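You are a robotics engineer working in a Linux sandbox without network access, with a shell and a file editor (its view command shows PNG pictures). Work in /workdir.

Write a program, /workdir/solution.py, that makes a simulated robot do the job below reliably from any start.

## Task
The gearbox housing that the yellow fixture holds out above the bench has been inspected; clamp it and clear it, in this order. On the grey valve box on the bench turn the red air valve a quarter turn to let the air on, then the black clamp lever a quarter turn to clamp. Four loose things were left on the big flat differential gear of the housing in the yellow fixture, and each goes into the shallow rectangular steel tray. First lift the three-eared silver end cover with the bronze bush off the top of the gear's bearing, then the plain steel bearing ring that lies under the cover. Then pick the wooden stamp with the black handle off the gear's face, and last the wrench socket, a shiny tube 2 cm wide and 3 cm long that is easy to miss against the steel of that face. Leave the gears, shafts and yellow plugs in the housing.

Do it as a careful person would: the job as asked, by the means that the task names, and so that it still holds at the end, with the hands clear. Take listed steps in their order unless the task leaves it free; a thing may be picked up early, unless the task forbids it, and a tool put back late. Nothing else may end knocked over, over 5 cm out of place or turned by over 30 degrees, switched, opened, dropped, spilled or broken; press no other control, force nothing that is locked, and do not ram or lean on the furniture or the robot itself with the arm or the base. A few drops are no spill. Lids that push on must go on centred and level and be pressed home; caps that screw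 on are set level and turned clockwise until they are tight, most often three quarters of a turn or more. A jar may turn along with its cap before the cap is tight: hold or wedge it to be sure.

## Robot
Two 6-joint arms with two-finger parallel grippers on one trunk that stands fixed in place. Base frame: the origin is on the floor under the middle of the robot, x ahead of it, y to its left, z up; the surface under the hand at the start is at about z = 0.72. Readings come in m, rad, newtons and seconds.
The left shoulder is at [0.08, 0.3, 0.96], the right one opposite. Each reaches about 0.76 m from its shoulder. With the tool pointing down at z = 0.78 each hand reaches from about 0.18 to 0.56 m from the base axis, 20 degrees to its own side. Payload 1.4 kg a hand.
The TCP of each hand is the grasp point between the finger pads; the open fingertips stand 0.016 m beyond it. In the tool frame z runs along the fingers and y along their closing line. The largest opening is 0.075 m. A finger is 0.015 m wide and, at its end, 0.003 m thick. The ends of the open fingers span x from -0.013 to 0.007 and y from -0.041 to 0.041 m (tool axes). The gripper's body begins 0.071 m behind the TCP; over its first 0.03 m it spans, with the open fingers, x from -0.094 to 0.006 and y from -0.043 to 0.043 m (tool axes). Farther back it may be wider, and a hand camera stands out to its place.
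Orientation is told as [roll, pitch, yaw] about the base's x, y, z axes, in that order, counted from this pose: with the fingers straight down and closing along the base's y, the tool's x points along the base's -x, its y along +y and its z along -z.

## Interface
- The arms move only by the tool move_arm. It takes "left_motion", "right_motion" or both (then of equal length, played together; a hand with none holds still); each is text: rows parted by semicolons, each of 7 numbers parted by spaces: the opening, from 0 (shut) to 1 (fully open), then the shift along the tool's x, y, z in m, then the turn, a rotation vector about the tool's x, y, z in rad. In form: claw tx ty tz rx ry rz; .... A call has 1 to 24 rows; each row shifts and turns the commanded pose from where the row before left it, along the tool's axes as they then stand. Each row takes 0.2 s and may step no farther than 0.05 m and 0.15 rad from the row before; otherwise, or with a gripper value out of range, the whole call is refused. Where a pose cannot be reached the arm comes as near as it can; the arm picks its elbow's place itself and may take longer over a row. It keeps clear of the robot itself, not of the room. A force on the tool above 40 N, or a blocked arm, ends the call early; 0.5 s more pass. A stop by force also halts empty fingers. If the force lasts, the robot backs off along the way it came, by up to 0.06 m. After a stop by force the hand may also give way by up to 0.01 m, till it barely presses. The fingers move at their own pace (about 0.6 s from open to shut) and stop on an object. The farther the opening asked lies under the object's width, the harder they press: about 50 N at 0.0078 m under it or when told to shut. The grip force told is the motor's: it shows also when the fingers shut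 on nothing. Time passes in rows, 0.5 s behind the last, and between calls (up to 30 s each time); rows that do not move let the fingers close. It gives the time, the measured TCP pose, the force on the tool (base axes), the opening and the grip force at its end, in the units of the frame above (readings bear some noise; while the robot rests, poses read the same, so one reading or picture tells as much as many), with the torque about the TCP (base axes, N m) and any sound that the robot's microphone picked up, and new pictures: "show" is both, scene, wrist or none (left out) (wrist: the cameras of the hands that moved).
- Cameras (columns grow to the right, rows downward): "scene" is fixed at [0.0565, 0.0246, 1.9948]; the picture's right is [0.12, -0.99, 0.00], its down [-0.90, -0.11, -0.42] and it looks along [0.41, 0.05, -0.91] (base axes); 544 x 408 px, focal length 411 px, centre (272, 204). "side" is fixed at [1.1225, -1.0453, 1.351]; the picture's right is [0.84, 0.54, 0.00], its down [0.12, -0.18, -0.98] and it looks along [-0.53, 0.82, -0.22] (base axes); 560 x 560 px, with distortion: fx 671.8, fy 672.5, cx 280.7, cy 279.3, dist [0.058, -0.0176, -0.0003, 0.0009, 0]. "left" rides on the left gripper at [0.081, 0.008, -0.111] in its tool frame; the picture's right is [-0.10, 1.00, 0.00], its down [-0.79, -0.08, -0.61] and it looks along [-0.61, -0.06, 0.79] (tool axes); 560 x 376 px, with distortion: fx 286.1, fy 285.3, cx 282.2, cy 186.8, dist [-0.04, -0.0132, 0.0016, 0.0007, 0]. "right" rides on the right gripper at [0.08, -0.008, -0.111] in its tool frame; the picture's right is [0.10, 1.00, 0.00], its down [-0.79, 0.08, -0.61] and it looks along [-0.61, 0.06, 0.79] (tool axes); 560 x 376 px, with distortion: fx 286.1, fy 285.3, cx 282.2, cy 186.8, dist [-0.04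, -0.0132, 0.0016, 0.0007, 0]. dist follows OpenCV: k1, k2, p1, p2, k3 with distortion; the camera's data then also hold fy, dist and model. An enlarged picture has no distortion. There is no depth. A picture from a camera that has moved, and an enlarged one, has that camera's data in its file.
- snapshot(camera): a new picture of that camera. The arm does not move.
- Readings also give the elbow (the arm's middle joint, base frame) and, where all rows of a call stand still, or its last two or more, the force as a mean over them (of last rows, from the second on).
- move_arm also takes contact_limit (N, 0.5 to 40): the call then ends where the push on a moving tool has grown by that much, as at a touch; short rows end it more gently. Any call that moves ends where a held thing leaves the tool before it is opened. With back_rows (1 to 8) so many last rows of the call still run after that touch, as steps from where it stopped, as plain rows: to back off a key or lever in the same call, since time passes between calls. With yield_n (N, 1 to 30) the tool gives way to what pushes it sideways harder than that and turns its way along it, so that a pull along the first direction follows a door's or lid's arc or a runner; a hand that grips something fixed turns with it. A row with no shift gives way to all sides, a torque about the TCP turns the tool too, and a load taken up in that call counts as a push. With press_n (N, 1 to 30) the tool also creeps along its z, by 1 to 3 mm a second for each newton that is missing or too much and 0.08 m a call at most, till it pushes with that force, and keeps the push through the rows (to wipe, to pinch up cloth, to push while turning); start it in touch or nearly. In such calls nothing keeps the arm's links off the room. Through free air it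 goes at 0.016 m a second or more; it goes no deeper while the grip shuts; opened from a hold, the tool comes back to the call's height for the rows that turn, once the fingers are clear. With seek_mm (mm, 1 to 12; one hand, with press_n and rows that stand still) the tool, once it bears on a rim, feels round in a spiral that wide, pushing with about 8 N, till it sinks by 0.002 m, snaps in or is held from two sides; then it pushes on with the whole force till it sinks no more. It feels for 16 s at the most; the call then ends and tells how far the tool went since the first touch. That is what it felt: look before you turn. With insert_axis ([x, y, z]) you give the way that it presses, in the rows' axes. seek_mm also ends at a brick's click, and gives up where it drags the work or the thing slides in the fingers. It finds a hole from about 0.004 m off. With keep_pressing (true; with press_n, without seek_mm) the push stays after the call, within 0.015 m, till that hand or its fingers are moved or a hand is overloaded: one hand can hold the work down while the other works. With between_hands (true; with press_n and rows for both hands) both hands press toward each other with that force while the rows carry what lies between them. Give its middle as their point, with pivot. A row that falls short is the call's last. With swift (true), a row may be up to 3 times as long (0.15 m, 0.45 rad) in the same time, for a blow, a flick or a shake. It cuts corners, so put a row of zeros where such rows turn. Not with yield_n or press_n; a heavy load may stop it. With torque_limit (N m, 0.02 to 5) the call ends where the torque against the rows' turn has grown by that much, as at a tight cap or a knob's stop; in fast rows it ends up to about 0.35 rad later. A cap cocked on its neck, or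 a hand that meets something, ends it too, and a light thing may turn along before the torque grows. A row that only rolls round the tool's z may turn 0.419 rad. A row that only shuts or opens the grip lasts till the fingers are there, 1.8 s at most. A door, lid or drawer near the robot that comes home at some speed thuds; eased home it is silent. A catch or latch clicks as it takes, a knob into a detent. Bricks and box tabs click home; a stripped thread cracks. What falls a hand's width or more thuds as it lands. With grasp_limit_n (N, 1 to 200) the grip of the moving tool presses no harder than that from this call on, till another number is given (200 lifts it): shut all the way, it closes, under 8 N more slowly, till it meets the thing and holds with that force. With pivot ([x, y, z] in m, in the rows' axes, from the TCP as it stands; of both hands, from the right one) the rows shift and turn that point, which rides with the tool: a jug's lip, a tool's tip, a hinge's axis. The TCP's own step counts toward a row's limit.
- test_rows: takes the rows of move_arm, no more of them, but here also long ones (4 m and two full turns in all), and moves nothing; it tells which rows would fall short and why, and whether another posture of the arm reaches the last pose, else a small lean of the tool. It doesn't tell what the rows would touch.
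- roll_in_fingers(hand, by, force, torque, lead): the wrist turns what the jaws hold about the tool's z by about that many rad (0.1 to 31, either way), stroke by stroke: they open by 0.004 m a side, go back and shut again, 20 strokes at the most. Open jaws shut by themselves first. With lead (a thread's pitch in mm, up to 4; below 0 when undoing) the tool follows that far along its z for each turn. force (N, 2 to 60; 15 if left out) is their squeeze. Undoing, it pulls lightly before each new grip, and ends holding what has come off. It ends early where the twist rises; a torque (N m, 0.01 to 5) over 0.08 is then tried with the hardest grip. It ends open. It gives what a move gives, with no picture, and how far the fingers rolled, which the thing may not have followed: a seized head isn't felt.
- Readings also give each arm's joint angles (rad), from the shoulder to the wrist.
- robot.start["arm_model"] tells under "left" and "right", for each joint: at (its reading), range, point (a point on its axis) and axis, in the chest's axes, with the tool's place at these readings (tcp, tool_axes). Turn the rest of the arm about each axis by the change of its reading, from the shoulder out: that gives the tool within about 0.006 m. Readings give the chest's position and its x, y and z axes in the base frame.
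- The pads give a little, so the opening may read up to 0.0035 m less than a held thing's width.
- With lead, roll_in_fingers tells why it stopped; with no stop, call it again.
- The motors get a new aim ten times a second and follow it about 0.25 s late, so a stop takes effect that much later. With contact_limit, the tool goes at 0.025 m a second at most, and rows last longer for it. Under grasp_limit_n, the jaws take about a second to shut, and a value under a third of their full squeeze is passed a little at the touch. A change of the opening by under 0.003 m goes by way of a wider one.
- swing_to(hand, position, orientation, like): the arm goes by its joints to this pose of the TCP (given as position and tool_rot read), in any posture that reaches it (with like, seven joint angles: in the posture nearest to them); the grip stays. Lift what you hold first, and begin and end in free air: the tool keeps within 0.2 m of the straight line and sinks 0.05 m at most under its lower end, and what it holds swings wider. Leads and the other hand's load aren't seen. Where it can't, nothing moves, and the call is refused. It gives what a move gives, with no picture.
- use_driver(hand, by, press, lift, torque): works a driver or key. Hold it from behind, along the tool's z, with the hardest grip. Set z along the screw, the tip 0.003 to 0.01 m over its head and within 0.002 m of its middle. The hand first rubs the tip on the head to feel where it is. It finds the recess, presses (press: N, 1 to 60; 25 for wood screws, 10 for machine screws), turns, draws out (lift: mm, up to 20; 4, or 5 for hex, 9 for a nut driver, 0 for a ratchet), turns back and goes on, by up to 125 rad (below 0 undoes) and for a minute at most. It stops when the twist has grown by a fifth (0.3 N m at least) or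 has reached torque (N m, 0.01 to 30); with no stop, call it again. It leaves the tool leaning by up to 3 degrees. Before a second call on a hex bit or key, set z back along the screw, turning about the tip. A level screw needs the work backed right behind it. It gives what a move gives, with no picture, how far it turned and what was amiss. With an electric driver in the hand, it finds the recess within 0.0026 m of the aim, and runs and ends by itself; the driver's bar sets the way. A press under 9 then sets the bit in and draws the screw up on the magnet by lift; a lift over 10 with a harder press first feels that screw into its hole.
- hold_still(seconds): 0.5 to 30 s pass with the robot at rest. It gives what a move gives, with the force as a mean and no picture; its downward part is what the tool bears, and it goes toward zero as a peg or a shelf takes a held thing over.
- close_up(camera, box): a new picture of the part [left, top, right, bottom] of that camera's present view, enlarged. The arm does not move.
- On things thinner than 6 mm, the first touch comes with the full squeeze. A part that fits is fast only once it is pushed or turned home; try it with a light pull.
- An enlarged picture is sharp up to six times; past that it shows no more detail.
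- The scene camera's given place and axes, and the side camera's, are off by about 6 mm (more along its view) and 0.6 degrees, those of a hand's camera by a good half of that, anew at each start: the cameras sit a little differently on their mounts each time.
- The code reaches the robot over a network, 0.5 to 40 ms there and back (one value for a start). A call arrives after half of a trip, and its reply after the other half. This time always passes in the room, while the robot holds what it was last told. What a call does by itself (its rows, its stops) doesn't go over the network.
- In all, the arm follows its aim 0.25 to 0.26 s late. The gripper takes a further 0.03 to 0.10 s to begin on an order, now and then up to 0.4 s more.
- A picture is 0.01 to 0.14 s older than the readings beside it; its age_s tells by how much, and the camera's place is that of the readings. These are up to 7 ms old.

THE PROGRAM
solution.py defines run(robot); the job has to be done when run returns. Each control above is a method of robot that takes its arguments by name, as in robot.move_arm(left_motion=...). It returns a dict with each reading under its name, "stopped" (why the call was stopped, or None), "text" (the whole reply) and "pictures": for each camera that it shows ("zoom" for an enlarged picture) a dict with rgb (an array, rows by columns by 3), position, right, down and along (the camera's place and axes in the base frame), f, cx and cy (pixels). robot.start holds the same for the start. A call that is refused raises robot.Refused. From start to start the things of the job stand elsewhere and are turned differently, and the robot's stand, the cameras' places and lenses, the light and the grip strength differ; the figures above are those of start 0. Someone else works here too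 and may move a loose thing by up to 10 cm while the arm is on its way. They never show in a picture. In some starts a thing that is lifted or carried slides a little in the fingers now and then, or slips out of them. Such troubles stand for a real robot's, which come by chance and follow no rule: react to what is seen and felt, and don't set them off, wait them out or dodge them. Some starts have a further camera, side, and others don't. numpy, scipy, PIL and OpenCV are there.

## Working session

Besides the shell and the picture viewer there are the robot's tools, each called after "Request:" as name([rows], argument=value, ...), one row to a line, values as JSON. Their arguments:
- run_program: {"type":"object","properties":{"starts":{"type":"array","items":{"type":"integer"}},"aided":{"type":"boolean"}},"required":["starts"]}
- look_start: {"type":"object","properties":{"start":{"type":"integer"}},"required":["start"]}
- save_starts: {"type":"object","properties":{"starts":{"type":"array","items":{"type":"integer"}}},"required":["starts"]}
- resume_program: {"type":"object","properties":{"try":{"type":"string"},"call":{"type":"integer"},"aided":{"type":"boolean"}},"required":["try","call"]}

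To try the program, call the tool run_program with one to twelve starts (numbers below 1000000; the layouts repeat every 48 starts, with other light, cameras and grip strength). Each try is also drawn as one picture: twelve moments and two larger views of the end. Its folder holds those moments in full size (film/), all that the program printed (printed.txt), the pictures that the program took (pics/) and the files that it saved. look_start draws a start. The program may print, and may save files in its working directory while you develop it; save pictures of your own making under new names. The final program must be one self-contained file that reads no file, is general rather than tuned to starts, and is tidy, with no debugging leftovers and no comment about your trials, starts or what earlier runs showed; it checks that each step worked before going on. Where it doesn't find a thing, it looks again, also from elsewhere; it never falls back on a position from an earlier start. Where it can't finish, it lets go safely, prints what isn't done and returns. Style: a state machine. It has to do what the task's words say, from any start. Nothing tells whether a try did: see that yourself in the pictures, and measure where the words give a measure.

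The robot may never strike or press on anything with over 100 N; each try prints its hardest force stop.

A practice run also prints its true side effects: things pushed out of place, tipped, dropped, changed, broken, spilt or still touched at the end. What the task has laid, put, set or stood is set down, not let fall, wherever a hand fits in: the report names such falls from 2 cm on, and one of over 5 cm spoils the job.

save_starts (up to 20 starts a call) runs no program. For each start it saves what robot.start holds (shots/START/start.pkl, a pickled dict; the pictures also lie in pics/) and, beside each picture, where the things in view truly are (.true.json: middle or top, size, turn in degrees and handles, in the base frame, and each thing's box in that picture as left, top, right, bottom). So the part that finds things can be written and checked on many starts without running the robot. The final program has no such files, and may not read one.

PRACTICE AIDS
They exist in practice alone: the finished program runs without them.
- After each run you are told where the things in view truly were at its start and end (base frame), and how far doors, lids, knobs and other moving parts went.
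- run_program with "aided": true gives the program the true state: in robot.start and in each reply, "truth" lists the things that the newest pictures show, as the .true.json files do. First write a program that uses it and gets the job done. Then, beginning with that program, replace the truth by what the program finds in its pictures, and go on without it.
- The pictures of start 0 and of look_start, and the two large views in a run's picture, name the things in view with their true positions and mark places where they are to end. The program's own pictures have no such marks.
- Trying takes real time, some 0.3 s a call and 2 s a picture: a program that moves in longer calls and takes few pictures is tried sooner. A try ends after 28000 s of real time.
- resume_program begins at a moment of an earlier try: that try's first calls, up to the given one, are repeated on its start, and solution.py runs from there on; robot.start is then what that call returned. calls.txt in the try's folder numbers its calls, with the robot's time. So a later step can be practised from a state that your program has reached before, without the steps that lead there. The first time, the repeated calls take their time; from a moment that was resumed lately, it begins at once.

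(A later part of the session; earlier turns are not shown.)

```bash
cd /workdir/runs; awk '/STATE view_gear bearing ring/{f=1} f' 040_start131/log.txt | cut -c1-200 | head -48; grep -n "STATE\|TROUBLE" 040_start131/log.txt | tail -22 | cut -c1-100; grep -h "plan_grip\|slide" 034_start19/log.txt | cut -c1-170| head -12
```

```text
[157.3] STATE view_gear bearing ring real 221
[163.8]   move [ 396.   323.9 1270. ] dip 26 miss [-2.2 -0.8  4.4] lag [-1.5 -0.9  2.6] w 75.1 elbow 1.075
[163.8]   seek bearing outer ring [28] at [ 625.1  341.4 1201. ] yaw 0 moved [-0.2  0.1  0. ] e 0.50 t 0.00
[163.8]   seek inspection stamp [29] at [ 556.3  301.4 1161. ] yaw -60 moved [0.1 0.1 0. ] e 0.48 t 0.37
[163.8]   odd_spot [ 565.3  383.3 1161. ] 2.20
[163.8]   register gear 30 e 0.37 off [-11.7  -8.5  19.6] [-0.8 -5.2  3. ] change [ 2.3 -0.6  3.1] [-0.2 -0.7 -0.7] q [ 0.4 -0.7 -0.3 -4.1  1.3 -2.6] [-18.4 -12.4  -0.2]
[168.1]   move [ 521.8  333.5 1271.7] dip 16 miss [ 6.2  0.8 -0.3] lag [5.  0.3 1.8] w 75.1 elbow 0.897
[168.1]   register gear 31 e 0.37 off [-18.2  -9.4  21.5] [-0.6 -4.7  3.8] change [-4.6  0.2 -1.1] [0.2 0.5 0.9] q [ 0.5 -0.8 -0.5 -3.4  1.1 -3.5] [-20.8 -11.3  -0.7]
[168.1] STATE choose_grip bearing ring real 236
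[168.1]   plan_grip bearing ring 1 [ 619.7  346.6 1205.6] heading -44 dip 4 merit 13.0 room 7.0 gap 2.1 q [-0.36, 0.75, 0.6, 0.46, 0.44, -0.08]
[168.1]   plan_grip bearing ring 2 [ 622.9  341.  1209.1] heading 10 dip 18 merit 20.2 room 7.9 gap 1.1 q [-0.07, 0.6, 0.61, 0.75, 1.67, 0.1]
[168.1]   plan_grip stamp 1 [ 554.5  301.4 1213.6] heading 0 dip 20 merit 27.0 room 20.2 gap 43.3 q [-0.04, 0.26, 1.07, 0.67, 1.52, 0.05]
[168.1] STATE approach bearing ring real 275
[198.1]   move [ 474.5  301.1 1272.6] dip 20 miss [-8.7 -1.9 -2.6] lag [-4.  -1.8 -0.4] w 50.0 elbow 0.983
[199.6]   move [ 499.5  301.2 1235.6] dip 20 miss [2.4 1.4 3.2] lag [-1.3 -0.4  2.5] w 50.0 elbow 1.171
[199.6]   register gear 32 e 0.45 off [-15.6  -7.9  20.6] [-0.2 -4.6  4.1] change [ 0.7  1.4 -0.3] [0.3 0.1 0.2] q [ 0.5 -0.8 -0.5 -3.3  0.8 -3.6] [-20.   -8.8  -0.9]
[199.6]   seek inspection stamp [33] at [ 557.9  301.  1161. ] yaw -60 moved [ 1.6 -0.4  0. ] e 0.53 t 0.63
[199.6]   plan_grip stamp 1 [ 554.5  301.4 1213.6] heading 0 dip 20 merit 27.0 room 20.2 gap 43.3 q [-0.04, 0.25, 1.08, 0.67, 1.54, 0.06]
[204.0]   move [ 520.5  301.3 1227.2] dip 20 miss [ 3.9 -0.7 -5. ] lag [ 2.6 -1.1 -1.7] w 50.0 elbow 1.164
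[204.0]   register gear 34 e 0.43 off [-15.5  -7.8  20.6] [-0.  -4.8  4. ] change [ 0.6  0.3 -0.6] [ 0.2 -0.2  0. ] q [ 0.5 -0.8 -0.4 -3.6  0.6 -3.6] [-20.1  -8.1  -1.7]
[204.0]   seek inspection stamp [35] at [ 557.4  301.6 1161. ] yaw -60 moved [1.1 0.2 0. ] e 0.57 t 0.63
[204.0]   plan_grip stamp 1 [ 554.5  301.4 1213.6] heading 0 dip 20 merit 27.0 room 20.2 gap 43.3 q [-0.03, 0.26, 1.07, 0.68, 1.54, 0.06]
[204.0] STATE close_in bearing ring real 299
[208.2]   move [ 539.3  301.3 1223.4] dip 19 miss [0.5 0.6 5. ] lag [ 3.4 -0.5  3.2] w 50.0 elbow 1.133
[211.1]   aim [ 539.3  301.3 1223.4] from [0.5 0.6 5. ] to [-2.9  0.1  0. ] dip 18.2 F [0.1 0.9 0.4]
[212.2]   move [ 557.3  301.4 1218.4] dip 19 miss [ 2.1 -0.2  1.3] lag [ 1.3 -0.6 -1. ] w 50.0 elbow 1.073
[213.1]   aim [ 554.5  301.4 1213.6] from [-0.6 -0.2 -3.5] to [ 0.4 -0.3 -1.9] dip 19.8 F [-7.4 -0.2 -7.6]
[214.5]   jaws 0.0 0.0229 F [ 1.4 -0.1  3. ]
[214.5] STATE slide_aside bearing ring real 306
[217.4]   move [ 566.9  285.  1215.5] dip 20 miss [ 3.2 -1.6 -0.5] lag [ 3.  -1.6 -2.6] w 22.9 elbow 0.948
[220.4]   move [ 582.3  272.5 1215.5] dip 20 miss [-1.7  0.5 -1.6] lag [ 0.9 -1.1 -2.4] w 22.9 elbow 0.517
[224.2]   move [ 600.2  264.2 1215.5] dip 20 miss [ 7.   0.8 -8.2] lag [ 2.5  0.6 -1.3] w 22.9 elbow 0.487
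[227.9]   move [ 619.6  260.4 1215.5] dip 20 miss [29.  -5.4 -8.7] lag [23.8 -2.3 -0.3] w 22.9 elbow 0.318
[229.6]   STOP rm can: row 1 (row 1: the arm is stretched; short by 0.009 m and 0.035 rad)
[231.5]   aim [ 619.6  260.4 1215.5] from [29.  -5.4 -8.7] to [ 19.1   8.1 -11.2] dip 9.8 F [-3.8  0.5 -0.4]
[232.8]   jaws 0.6666666666666667 0.0499 F [-1.9  0.4 -1.2]
[234.2]   STOP rm can: row 2 (row 2: the arm is stretched; short by 0.004 m and 0.017 rad)
[235.2]   STOP rm can: row 2 (row 2: the arm is stretched; short by 0.008 m and 0.017 rad)
[236.1]   STOP rm can: row 2 (row 2: the arm is stretched; short by 0.009 m and 0.017 rad)
[237.1]   STOP rm can: row 2 (row 2: the arm is stretched; short by 0.009 m and 0.017 rad)
[237.8]   STOP rm can: row 1 (row 1: the arm is stretched; short by 0.003 m and 0.0 rad)
[238.7]   STOP rm can: row 2 (row 2: the arm is stretched; short by 0.006 m and 0.017 rad)
[239.5]   STOP rm can: row 1 (row 1: the arm is stretched; short by 0.003 m and 0.0 rad)
[240.2]   STOP rm can: row 1 (row 1: the arm is stretched; short by 0.003 m and 0.0 rad)
[240.2] TROUBLE the way is beyond the reach of the left arm
[240.2] STATE recover bearing ring real 349
[243.8]   heard heard: thud, thud, thud
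[243.8]   move [ 535.3  197.  1265.1] dip 11 miss [ 4.3 -0.5 -8.6] lag [ 1.5  0.7 -2.9] w 49.9 elbow 0.531
192:[240.2] STATE recover bearing ring real 349
195:[243.8] STATE view_gear bearing ring real 353
207:[253.6] STATE choose_grip bearing ring real 374
210:[253.6] STATE approach bearing ring real 394
220:[280.1] STATE close_in bearing ring real 417
226:[290.8] STATE lift bearing ring real 424
230:[299.3] STATE carry bearing ring real 436
234:[299.3] STATE lay_down bearing ring real 440
249:[327.1] STATE check_laid bearing ring real 469
254:[329.7] STATE view_gear stamp real 475
266:[336.1] STATE search stamp real 492
275:[353.4] STATE view_gear stamp real 534
287:[372.6] STATE search stamp real 551
296:[390.0] STATE view_gear socket real 592
302:[415.8] STATE choose_grip socket real 606
304:[415.8] STATE approach socket real 620
314:[438.2] STATE close_in socket real 636
320:[446.8] STATE lift socket real 641
323:[450.9] STATE carry socket real 645
327:[450.9] STATE lay_down socket real 649
342:[480.5] STATE check_laid socket real 679
347:[483.5] STATE withdraw  real 683
[ 87.8]   plan_grip end cover 1 [ 653.7 -298.9 1245.2] heading 2 dip 10 beyond 11 merit 25.0 room 19.2 gap 19.0 q [-0.03, 0.49, 0.74, 0.46, 1.51, -0.05]
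[ 94.8]   plan_grip end cover 1 [ 653.7 -298.9 1245.2] heading 2 dip 10 beyond 11 merit 25.0 room 19.2 gap 19.0 q [-0.02, 0.47, 0.77, 0.44, 1.51, -0.06]
[ 98.8]   plan_grip end cover 1 [ 653.7 -298.9 1245.2] heading 2 dip 10 beyond 11 merit 25.0 room 19.2 gap 19.0 q [-0.03, 0.48, 0.75, 0.45, 1.5, -0.06]
[149.7]   plan_grip bearing ring 1 [ 651.9 -299.6 1206.1] heading 44 dip 6 beyond 8 merit 16.9 room 5.9 gap 4.5 q [-0.25, 0.68, 0.64, 0.39, 0.54, -0.2]
[160.8]   plan_grip bearing ring 1 [ 651.9 -299.6 1206.1] heading 44 dip 6 beyond 8 merit 17.3 room 5.9 gap 4.5 q [-0.25, 0.67, 0.67, 0.36, 0.54, -0.2]
[164.2]   plan_grip bearing ring 1 [ 651.9 -299.6 1206.1] heading 44 dip 6 beyond 8 merit 17.3 room 5.9 gap 4.5 q [-0.25, 0.67, 0.67, 0.35, 0.53, -0.2]
[193.8]   plan_grip bearing ring 1 [ 652.2 -299.5 1206.1] heading 44 dip 6 beyond 8 merit 15.5 room 5.9 gap 4.2 q [-0.25, 0.7, 0.6, 0.42, 0.54, -0.2]
[206.7]   plan_grip bearing ring 1 [ 652.2 -299.5 1206.1] heading 44 dip 6 beyond 8 merit 16.7 room 5.9 gap 4.2 q [-0.25, 0.68, 0.65, 0.38, 0.55, -0.21]
[210.8]   plan_grip bearing ring 1 [ 652.2 -299.5 1206.1] heading 44 dip 6 beyond 8 merit 17.0 room 5.9 gap 4.2 q [-0.24, 0.67, 0.67, 0.36, 0.55, -0.2]
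[240.1]   plan_grip bearing ring 1 [ 652.6 -299.4 1206.1] heading 44 dip 6 beyond 8 merit 15.3 room 5.8 gap 3.8 q [-0.25, 0.7, 0.61, 0.41, 0.55, -0.2]
[251.0]   plan_grip bearing ring 1 [ 652.6 -299.4 1206.1] heading 44 dip 6 beyond 8 merit 16.7 room 5.8 gap 3.8 q [-0.24, 0.66, 0.68, 0.36, 0.56, -0.2]
[255.2]   plan_grip bearing ring 1 [ 652.6 -299.4 1206.1] heading 44 dip 6 beyond 8 merit 16.8 room 5.8 gap 3.8 q [-0.24, 0.64, 0.74, 0.29, 0.56, -0.17]
```

```bash
cd /workdir; ls; wc -l src/*; cat mk.sh; cat src/60_ways.py
```

```text
__pycache__
dev
exp
mk.sh
pics
runs
shots
solution.py
src
start0
  204 src/10_geometry.py
   65 src/20_shapes.py
  230 src/30_vision.py
  263 src/40_arm.py
  173 src/50_cell.py
  180 src/60_ways.py
  365 src/70_job.py
 1480 total
#!/bin/sh
cd /workdir
if [ "$1" = final ]; then cat src/*.py > solution.py; else cat src/*.py dev/debug.py > solution.py; fi
python -m py_compile solution.py && wc -l solution.py


# ---------------------------------------------------------------- ways for the hand that clears the gear

SLOPE = 0.4  # of the way down to a part on the gear
COLUMN = (0.95, 1.1, 1.27)  # heights of the stops in the free column of air between the robot and the housing


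class Grip(NamedTuple):
    part: Part
    pose: Pose
    opening: float
    widths: tuple
    merit: float


def tips_at(point, heading, dip, beyond):
    """The pose with the fingertips at the height of a point, and so far beyond it."""
    axes = attitude(heading, dip)
    return Pose(point + level(heading) * beyond - axes @ FINGERTIP, axes)


def way_to(pose):
    """Places of the TCP as it comes down to a grip on the gear."""
    return np.array([pose.moved(back, back * SLOPE).at for back in (0, 0.012, 0.024, 0.04, 0.06)])


def hovering(pose, back):
    """Drawn back from a grip, at a height where the fingers pass over everything on the gear."""
    return pose.moved(back, FACE_Z + 0.1 - pose.point(FINGERTIP)[2])


def entry(pose):
    """Where the way to a pinch begins."""
    return pose.backed(0.08).moved(up=0.05)


def shunned(part, heading):
    return sum(0.005 * math.exp(-((heading - missed) / 12) ** 2) for missed in part.missed)


class Ways:
    """Chooses poses that the arm reaches and that keep the hand clear of things."""

    def __init__(self, cell, hand):
        self.cell, self.hand = cell, hand
        self.corners = np.sign(level(hand.heading_to(cell.tray.at)) @ cell.tray.axes)[:2]

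    def before_gear(self, z):
        heading = self.hand.heading_to(self.cell.gear.at)
        at = self.cell.gear.at - level(heading) * np.interp(z, [1.15, 1.27], [0.26, 0.23])
        dip = np.interp(z, [0.93, 1.27], [60, 30])
        return self.hand.steepest(np.r_[at[:2], z], heading, dip + np.array([0, -4, 6, -8, 12, -12, -16]))

    def upward(self):
        return [self.before_gear(z) for z in COLUMN if z > min(self.hand.pose().at[2] - 0.03, COLUMN[1])]

    def downward(self):
        return [self.before_gear(z) for z in COLUMN[::-1] if z < max(self.hand.pose().at[2] + 0.08, COLUMN[1])]

    def lookouts(self):
        """Raised poses in which the arm hides different parts of the bench."""
        top, hand = self.before_gear(COLUMN[-1]), self.hand
        poses = [top.swung(hand.chain.shoulder, -hand.outward * swing) for swing in (30, 55)]
        return [top] + [pose for pose in poses if abs(angles_of(pose.axes)[0]) < 80 and hand.reaches(pose)]

    def over_gear(self, part):
        hand, at = self.hand, part.thing.at
        poses = [hovering(tips_at(at, hand.heading_to(at), dip, 0.0), 0.09) for dip in (20, 16, 12, 8, 4)]
        return next((pose for pose in poses if hand.reaches(pose.moved(back=-0.02))), poses[-1])

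    def over_bench(self, thing):
        """A pose from which the hand's camera takes in as much as it can of a thing on the bench."""
        hand, foot, hull, poses = self.hand, thing.footprint()[0], thing.hull(), []
        for back, swing, dip in product((0.1, 0.06, 0.02, -0.04, -0.08), range(-60, 61, 20), range(46, 89, 6)):
            heading = hand.heading_to(foot) + swing
            pose = Pose(foot - level(heading) * back + UP * 0.16, attitude(heading, dip))
            poses.append((hand.share_in_view(pose, hull) - 0.003 * abs(swing) - 0.004 * abs(dip - 70), pose))
        for _, pose in sorted(poses, key=lambda pair: -pair[0]):
            if hand.clearance(*pose, FULL_OPENING, [TRUNK, self.cell.fixed(BULGES)]) > 0.025 and hand.reaches(pose):
                return pose
        raise Trouble('the %s hand cannot get over that part of the bench' % hand.side)

    def plan_grip(self, part, ignored=None, headings=None):
        """The way to take a standing part off the gear that leaves the most room round the fingers and the camera."""
        hand, cell, point = self.hand, self.cell, part.thing.at + UP * part.tips
        straight, grips = hand.heading_to(point), [Grip(part, None, part.opening, part.widths, -1.0)]
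        loose, housing = [cell.fixed(GEAR), *cell.things_on('gear', part, ignored)], [cell.fixed(BULGES)]
        for heading, beyond in product(headings or straight + np.arange(-54, 55, 3), (0.005, 0.008, 0.011)):
            for dip in range(0, 31, 2):
                pose = tips_at(point, heading, dip, beyond)
                angles, reached = hand.solve(pose)
                if not reached:
                    break
                room, gap = (hand.clearance(way_to(pose), pose.axes, part.opening, things).min()
                             for things in (loose, housing))
                if room > 0.0 and gap > -0.008:
                    merit = (min(room, 0.006) + min(2.5 * gap, gap, 0.006) + beyond + 2e-4 * min(dip, 20)
                             - 0.17 * min(angles[2] - 0.7, 0) ** 2 - 5e-5 * abs(heading - straight))
                    grips.append(grips[0]._replace(pose=pose, merit=merit - shunned(part, heading)))
        return max(grips, key=lambda grip: grip.merit)

    def plan_slide(self, grip):
        """How far round the gear the stamp should go to make room for a better grip; None if that does not help."""
        stamp = self.cell.stamp
        if grip.merit > 0.014 or grip.part is stamp or not (stamp.place == 'gear' and stamp.thing):
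            return None
        free = self.plan_grip(grip.part, stamp)
        if free.merit > grip.merit + 0.003:
            for angle in sorted(range(-60, 61, 4), key=abs):
                slid = stamp.thing.swung(self.cell.gear.at, angle)
                if self.hand.clearance(way_to(free.pose), free.pose.axes, free.opening, [slid]).min() > 0.012:
                    return angle
        return None

    def pinch_poses(self, thing, pinch, dips):
        """Poses with the pads at a pinch and the fingers clear of what the thing lies on, and what each costs."""
        hand, ground = self.hand, thing.footprint()[0][2]
        straight, (centres, radii) = hand.heading_to(thing.at), hand.outline(pinch.width / 1000 + 0.024)
        for twist, dip in product(range(0, 360, 15), dips):
            point = thing.world((level(twist) * pinch.radius + UP * pinch.z) / 1000)
            across = thing.axes @ (UP if pinch.axial else level(twist))
            across *= math.copysign(1, across @ level(straight + 90))
            heading, roll = bearing(across) - 90, math.degrees(math.atan2(across[2], np.linalg.norm(across[:2])))
            axes = attitude(heading, dip, roll)
            lift = max(ground + 0.002 - (point[2] + (centres - PAD) @ axes[2] - radii).min(), 0)
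            if abs(roll) < 50 and lift < 0.008:
                cost = 0.3 * lift + 1e-4 * abs(roll) + 4e-5 * (abs(wrap(heading - straight)) + pinch.radius)
                yield Pose(point - axes @ PAD + UP * lift, axes), cost + 3e-5 * abs(dip - np.mean(dips))

    def plan_pinch(self, part):
        """The way to take up a fallen part, as it lies, that leaves the most room round the hand."""
        hand, cell, grips = self.hand, self.cell, []
        if part.thing.at[2] > HIGH_UP:
            dips, margin, near = range(0, 41, 5), -0.006, [cell.fixed(GEAR), *cell.things_on('gear')]
        else:
            dips, margin = range(48, 91, 6), 0.01
            near = [cell.fixed(BLUE_TRAY), Thing(TRAY_WALLS, cell.tray.at, cell.tray.yaw), cell.box, *cell.levers]
        for pinch in part.pinches:
            width = pinch.width / 1000
            opening = min(width + 0.024, FULL_OPENING)
            for pose, cost in self.pinch_poses(part.thing, pinch, dips):
                if hand.clearance(*pose, width + 0.003, [part.thing]) > 0 and hand.reaches(pose, entry(pose)):
                    way = np.array([pose.backed(back).at for back in (0, 0.015, 0.04, 0.08)] + [entry(pose).at])
                    room = min(hand.clearance(way, pose.axes, opening, [part.thing, *near]).min(),
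                               hand.clearance(way, pose.axes, opening, [TRUNK, cell.fixed(BULGES)]).min() - margin)
                    if room > 0.001:
                        merit = min(room, 0.008) - cost - shunned(part, angles_of(pose.axes)[0])
                        grips.append(Grip(part, pose, opening, (max(width - 0.008, EMPTY), width + 0.008), merit))
        if not grips:
            raise Trouble('there is no room to take up the %s' % part.name)
        return max(grips, key=lambda grip: grip.merit)

    def plan_place(self, grip, tray):
        """A pose that sets a held part down towards its corner of a tray, and the part as it will then lie."""
        hand, cell, part = self.hand, self.cell, grip.part
        (foot, radius), (held, steep, roll) = part.thing.footprint(), angles_of(grip.pose.axes)
        tips = grip.pose.point(FINGERTIP) - foot
        tips[2] = max(tips[2] - 0.001, 0.002)
        laid = cell.things_on('tray')
        bounds = [Thing(TRAY_WALLS, tray.at, tray.yaw)]
        bounds += [Thing([Solid((0, 12), 1000 * size)], at) for at, size in (thing.footprint() for thing in laid)]
        spots = np.array([(x, y, 4) for x in range(-60, 61, 6) for y in range(-80, 81, 8)]) / 1000
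        bias, spots = 0.06 * spots[:, :2] @ (self.corners * part.corner), tray.world(spots)
        room = np.min([thing.distance(spots + UP * 0.005) for thing in bounds], axis=0) - radius
        merits = np.minimum(room, 0.01) + bias - (TRUNK.distance(spots + UP * 0.12) < 0.07)
        best, plans = np.argsort(-merits)[:30], []
        for swing, dip in product(range(-90, 91, 15), range(28, 89, 4)):
            heading = hand.heading_to(tray.at) + swing
            axes = attitude(heading, dip, roll)
            places = spots[best] + spin(heading - held) @ tips - axes @ FINGERTIP
            gaps = np.minimum(hand.clearance(places, axes, grip.opening, [*bounds, *laid, cell.box, *cell.levers]),
                              hand.clearance(places, axes, grip.opening, [TRUNK]) - 0.008)
            most = min(places[0, 2] + (axes @ hand.mount.at)[2] - 0.018 - BENCH_Z, 0.008)
            scores = merits[best] + np.minimum(gaps, most) - 2e-4 * abs(dip - steep) - 5e-5 * abs(swing)
            plans += [(score, Pose(at, axes), heading, spot) for score, at, spot in zip(scores, places, spots[best])]
        for _, pose, heading, spot in sorted(plans, key=lambda plan: -plan[0])[:800]:
            if hand.reaches(pose, pose.moved(up=0.06)):
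                return pose, part.thing.swung(foot, heading - held).shifted(spot - foot)
        raise Trouble('the tray is out of reach')
```

```bash
cd /workdir; cat src/70_job.py
```

```text
# ---------------------------------------------------------------- the job

class Lever(NamedTuple):
    name: str
    sense: int   # 1 if it is turned anticlockwise, -1 if clockwise
    stop: float  # where it points when turned, in degrees from the valve box's x axis


LEVERS = [Lever('red air valve', 1, 0), Lever('black clamp lever', -1, -90)]
MOST_TRIES = 8


class Job:
    """A state machine: each state does one step, checks it, and returns the next state."""

    def __init__(self, robot):
        self.robot = robot
        self.hands = [Hand(robot, 'left'), Hand(robot, 'right')]
        self.cell = Cell(robot, self.hands)
        self.hand = self.ways = self.grip = self.slide = None
        self.turned = 0
        self.tries = 0  # of the present state, for the present lever or part

    def run(self):
        state, visits = self.survey, collections.Counter()
        while state:
            step = state.__name__, self.turned, self.cell.next_part()
            visits[step] = self.tries = visits[step] + 1
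            try:
                state = state() if self.tries <= MOST_TRIES else self.give_up()
            except (Trouble, self.robot.Refused) as trouble:
                print('Setback: %s.' % trouble)
                state = self.recover
        left = [*LEVERS[self.turned:], *(part for part in self.cell.parts if part.place != 'tray')]
        print('Not done: the %s.' % ', the '.join(step.name for step in left) if left else 'All done.')

    # ---- states: finding the work

    def survey(self):
        cell = self.cell
        cell.keep_backdrop()
        for name, find in (('valve box', cell.find_box), ('gear', cell.find_gear), ('tray', cell.find_tray)):
            if not any(map(find, cell.views())):
                raise Trouble('the %s is not in sight' % name)
        self.hand, picker = (min(self.hands, key=lambda hand: np.linalg.norm(hand.chain.shoulder - at))
                             for at in (cell.box.world(BLACK_PIVOT / 2), cell.gear.at))
        self.ways = Ways(cell, picker)
        return self.view_levers

    def look_again(self):
        """Swing the hands aside, outward and inward by turns, for new views."""
        for hand in self.hands:
            heading = hand.outward * (35 if self.tries % 2 else -25)
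            hand.travel(Pose(hand.chain.shoulder + level(heading) * 0.23 - UP * 0.05, attitude(heading, 85)))
        self.cell.overview()
        return self.survey

    def resume(self):
        """Go on with what is left."""
        part = self.cell.next_part()
        if self.turned < len(LEVERS):
            return self.view_levers
        if part is None:
            return self.withdraw
        if self.hand.laden:
            return self.carry
        return self.view_gear if part.place == 'gear' else self.search

    # ---- states: the levers

    def view_levers(self):
        """See how far the lever that is next has been turned."""
        hand, cell, (name, _, stop) = self.hand, self.cell, LEVERS[self.turned]
        hand.site, hand.claw = 'levers', 0.0
        middle = cell.box.world(BLACK_PIVOT / 2)
        heading = hand.heading_to(middle) + 8 * (self.tries // 3) * (-1) ** self.tries
        hand.travel(hand.steepest(middle - level(heading) * 0.08 + UP * 0.115, heading, range(62, 41, -4)), lead=0.0)
        view = hand.register([cell.box])
        home = Thing(cell.levers[self.turned].shape, cell.levers[self.turned].at, cell.box.yaw + stop)
        (handle,), fit = seek(view, [home], 0.0, 95)
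        if fit.tint < 0.3:
            raise Trouble('the %s is not in sight' % name)
        cell.levers[self.turned] = handle
        if abs(wrap(handle.yaw - home.yaw)) < 1 + self.tries:
            self.turned += 1
        return self.turn_lever if self.turned < len(LEVERS) else self.leave_levers

    def turn_lever(self):
        """Push the next lever round to its stop with the shut fingers."""
        hand, handle, (_, sense, stop) = self.hand, self.cell.levers[self.turned], LEVERS[self.turned]
        home = Thing(handle.shape, handle.at, self.cell.box.yaw + stop)
        heading = hand.heading_to(handle.at)
        axes = hand.steepest(handle.at + level(heading) * 0.05 + UP * 0.05, heading, range(66, 45, -4)).axes
        angles = handle.yaw + sense * np.arange(-60, sense * wrap(home.yaw - handle.yaw) + 10, 2)
        arc = np.array([handle.at + level(angle) * 0.046 + UP * 0.009 - axes[:, 2] * 0.013 for angle in angles])
        first = max(np.argmax(hand.clearance(arc, axes, 0.0, [handle]) < 0.010) - 1, 0)
        last = first + np.argmax(hand.clearance(arc[first:], axes, 0.0, [home]) < 0.0) + 3
        hand.stroke([Pose(at, axes) for at in arc[first:last + 1]])
        return self.view_levers

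    def leave_levers(self):
        """Hand over to the arm that is nearer to the gear."""
        hand, self.hand = self.hand, self.ways.hand
        hand.site, hand.claw = None, 1.0
        if hand is not self.hand:
            heading = hand.outward * 50
            hand.travel(Pose(hand.chain.shoulder + level(heading) * 0.3 + UP * 0.02, attitude(heading, 80)))
        return self.view_gear

    # ---- states: taking a part off the gear

    def view_gear(self):
        """Rise before the housing and find the parts that are still on the gear."""
        hand, cell, part = self.hand, self.cell, self.cell.next_part()
        hand.site, hand.claw = 'gear', part.opening / FULL_OPENING
        hand.travel(*self.ways.upward())
        cell.overview()
        above = cell.close_up(cell.gear.at, 0.13)
        bare = (cell.cover, cell.stamp) if part is cell.cover else cell.parts
        seen = [other for other in bare if other.place == 'gear' and cell.find_on_gear(other, above)]
        view = self.register_gear()
        if part in seen:
            cell.keep_backdrop()
        elif not cell.find_on_gear(part, view):
            return self.search
        hand.travel(self.ways.over_gear(part))
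        self.register_gear()
        return self.choose_grip

    def choose_grip(self):
        """Decide how to hold the next part, or the stamp first if it has to be slid out of the way."""
        cell = self.cell
        self.grip = self.ways.plan_grip(cell.next_part())
        self.slide = self.ways.plan_slide(self.grip)
        if self.slide:
            self.grip = self.ways.plan_grip(cell.stamp)
        if self.grip.pose is None:
            raise Trouble('there is no room to take the %s' % self.grip.part.name)
        return self.approach

    def approach(self):
        """Come near in stages, with the camera above the housing's rim, and look at each."""
        hand, cell, part = self.hand, self.cell, self.grip.part
        hand.claw = self.grip.opening / FULL_OPENING
        hand.travel(hovering(self.grip.pose, 0.08))
        for back in (0.055, 0.034):
            pose = self.grip.pose.moved(back, back * SLOPE)
            hand.follow([pose.moved(up=max(FACE_Z + 0.004 - pose.point(hand.mount.at)[2], 0))], back / 4)
            _, fit = seek(self.register_gear(), [part.thing], 0.002, 0, [cell.gear, *cell.things_on('gear', part)], 500)
            if part is not cell.socket and fit.edges < 0.17:
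                raise Trouble('the %s is not where it was' % part.name)
            grip = self.ways.plan_grip(part, headings=[angles_of(pose.axes)[0] + swing for swing in (-2, 0, 2)])
            self.grip = self.grip if grip.pose is None else grip
        return self.close_in

    def close_in(self):
        """Slide the open fingers round the part, a little high, lower them, and shut them."""
        hand, part, goal = self.hand, self.grip.part, self.grip.pose
        ahead, high = level(angles_of(goal.axes)[0]), goal.tipped(1.3)
        hand.creep(high.moved(0.018, 0.005))
        hand.aim(high.moved(0.018, 0.005).at)
        for _ in range(3):
            if (high.at - hand.pose().at) @ ahead > 0.003:
                hand.creep(high)
        hand.aim(goal.at)
        miss, beyond = hand.pose().at - goal.at, (goal.point(FINGERTIP) - part.thing.at) @ ahead
        self.shut(beyond + miss @ ahead > 0.0015 and np.linalg.norm(np.cross(miss, ahead)) < 0.007)
        return self.slide_aside if self.slide else self.lift

    def slide_aside(self):
        hand, stamp, centre = self.hand, self.cell.stamp, self.cell.gear.at
        way = [hand.pose().swung(centre, angle) for angle in np.linspace(0, self.slide, 5)[1:]]
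        for pose in way:
            hand.creep(pose)
        hand.aim(way[-1].at)
        hand.open_to(self.grip.opening)
        hand.creep(way[-1].moved(0.05, 0.03))
        stamp.thing = stamp.thing.swung(centre, self.slide)
        return self.view_gear

    def lift(self):
        """The joints give way under the load, so it takes some goes until the part is free."""
        hand, start = self.hand, self.hand.pose()
        hand.laden, self.grip.part.place = True, 'astray'
        for _ in range(3):
            if hand.pose().at[2] < start.at[2] + 0.012:
                hand.creep(start.moved(0.007, 0.022), lead=0.045)
        if hand.site == 'gear':
            hand.travel(start.moved(0.06, 0.05), start.moved(0.11, 0.07), self.ways.before_gear(COLUMN[-1]))
        else:
            hand.travel(entry(start))
        self.check_hold()
        return self.carry if hand.site == 'gear' else self.lay_down

    # ---- states: into the tray

    def carry(self):
        """Find the tray anew."""
        if not any(map(self.cell.find_tray, self.overviews())):
            raise Trouble('the tray is not in sight')
        return self.lay_down

    def lay_down(self):
        hand, tray = self.hand, self.cell.tray
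        self.view_tray(*self.ways.downward())
        self.check_hold()
        place, laid = self.ways.plan_place(self.grip, tray)
        hand.travel(place.moved(up=0.08))
        if hand.share_in_view(hand.pose(), tray.hull()) > 0.2:
            self.register_tray()
        self.set_down(place)
        self.grip.part.thing = laid
        return self.check_laid

    def check_laid(self):
        cell, part = self.cell, self.grip.part
        (part.thing,), fit = seek(self.view_tray(), [part.thing], 0.03, 30, cell.things_on('tray'), 6000)
        if fit.edges > 0.2 and cell.in_tray(part.thing):
            part.place = 'tray'
        return self.resume

    def withdraw(self):
        self.hand.site, self.hand.claw = None, 1.0
        self.hand.travel(*self.ways.downward())

    # ---- states: after a setback

    def recover(self):
        if self.hand is None:
            return self.look_again
        self.back_out()
        return self.resume

    def search(self):
        """Look for a part that is not where it was; failing that, have another look at the gear."""
        cell, part = self.cell, self.cell.next_part()
        found = len(part.searches) < 4 and (any(cell.find_on_bench(part) for _ in self.overviews())
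                                            or part is not cell.socket and cell.find_fallen(part, cell.gear.at, 0.09, 0.42))
        part.searches.append(found)
        if not found:
            part.place = 'lost' if part.searches.count(False) > 1 else 'gear'
        return self.view_astray if part.place == 'astray' else self.resume

    def view_astray(self):
        """Look at a fallen part from near, and decide how to pinch it."""
        hand, part = self.hand, self.cell.next_part()
        hand.claw = 1.0
        if part.thing.at[2] > HIGH_UP:
            hand.site = 'gear'
            for pose in (self.ways.before_gear(COLUMN[-1]), self.ways.over_gear(part)):
                hand.travel(pose)
                self.register_gear()
        else:
            self.view_tray(*self.ways.downward())
            hand.travel(self.ways.over_bench(part.thing))
        self.track(part, 0.025, 8, 0.03 if hand.site == 'gear' else 0.006)
        self.grip = self.ways.plan_pinch(part)
        return self.pinch

    def pinch(self):
        """Come at a fallen part along the fingers, mending the aim from the hand's pictures, and shut them."""
        hand, part, goal = self.hand, self.grip.part, self.grip.pose
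        hand.claw = self.grip.opening / FULL_OPENING
        hand.travel(entry(goal))
        for back in (0.07, 0.04):
            hand.follow([goal.backed(back)], back / 4)
            goal = Pose(goal.at + self.track(part, back / 6, 0, back / 15), goal.axes)
        self.grip = self.grip._replace(pose=goal)
        for pose in (goal.backed(0.025), goal.backed(0.008), goal):
            hand.creep(pose)
            hand.aim(pose.at)
        self.shut(np.linalg.norm(hand.pose().at - goal.at) < 0.009)
        return self.lift

    def give_up(self):
        """Back out, and set what the hand holds down on the bench before the housing."""
        with contextlib.suppress(Trouble, self.robot.Refused):
            if self.hand:
                self.back_out()
            if self.hand and self.hand.laden:
                way = self.ways.downward()
                self.hand.travel(*way)
                self.set_down(self.ways.plan_place(self.grip, Thing(TRAY, np.r_[way[-1].at[:2], BENCH_Z]))[0])

    # ---- what the states share

    def overviews(self):
        """New overviews, with the raised arm swung farther out of the way for each."""
        for pose in self.ways.lookouts():
            way = [*self.ways.upward()[:-1], pose]
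            if np.linalg.norm(pose.at - self.hand.pose().at) > 0.06:
                self.hand.travel(*way)
            yield self.cell.overview()

    def register_gear(self):
        cell = self.cell
        small = cell.things_on('gear', cell.cover, cell.ring, cell.stamp)
        return self.hand.register([cell.gear, *cell.things_on('gear', cell.socket)], small)

    def register_tray(self):
        return self.hand.register([self.cell.tray, self.cell.box, *self.cell.levers])

    def view_tray(self, *way):
        self.hand.site = 'tray'
        self.hand.travel(*way, self.ways.over_bench(self.cell.tray))
        return self.register_tray()

    def track(self, part, reach, swing, rise):
        """Find a fallen part again in the hand's picture. Gives how far it is from where it was thought to be."""
        before = part.thing.at
        (part.thing,), fit = seek(self.hand.look(), [part.thing], reach, swing, samples=20000, rise=rise)
        if fit.edges < 0.2:
            raise Trouble('the %s is not where it was' % part.name)
        return part.thing.at - before

    def holding(self):
        """Whether the jaws are as wide as the grip should have them, or hold anything at all in the air."""
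        width, (least, most) = self.hand.width(), self.grip.widths
        aloft = np.linalg.norm(self.hand.pose().at - self.grip.pose.at) > 0.02
        return least < width < most or aloft and width > EMPTY

    def check_hold(self):
        if not self.holding():
            raise Trouble('the %s has left the fingers' % self.grip.part.name)

    def shut(self, arrived):
        if arrived:
            self.hand.open_to(0.0)
        if not (arrived and self.holding()):
            self.grip.part.missed.append(angles_of(self.grip.pose.axes)[0])
            raise Trouble('the fingers did not get the %s' % self.grip.part.name)

    def set_down(self, place):
        """Lower the held part until its edge is down, let it swing flat in a light grip, and let go."""
        hand, grip = self.hand, self.grip
        tilt = angles_of(place.axes)[1] - angles_of(grip.pose.axes)[1]
        edge = grip.part.thing.footprint()[1] * abs(math.sin(math.radians(tilt)))
        for height in (0.06, edge + 0.028, edge):
            hand.creep(place.moved(up=height))
        with contextlib.suppress(Trouble):
            hand.creep(place, lead=0.0, grasp_limit_n=6)
        hand.laden = False
        hand.open_to(grip.opening)
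        hand.creep(place.backed(0.02).moved(up=0.022), lead=0.0)
        hand.travel(place.moved(0.03, 0.09))

    def back_out(self):
        """Let go of anything but a lifted part, and draw the hand into free air."""
        hand = self.hand
        if hand.laden:
            hand.open_to(0.0)
            hand.laden = self.holding()
        if not hand.laden and hand.claw == 0 and hand.width() > EMPTY:
            hand.open_to(hand.width() + 0.02)
        pose = hand.pose()
        if pose.at[2] > HIGH_UP and np.linalg.norm((pose.at - self.cell.gear.at)[:2]) < 0.15:
            hand.creep(pose.moved(0.02, 0.012), pose.moved(0.08, 0.045), lead=0.0)
        elif pose.at[2] < BENCH_Z + 0.13:
            hand.creep(pose.backed(0.03).moved(up=0.05), lead=0.0)


def run(robot):
    Job(robot).run()
```

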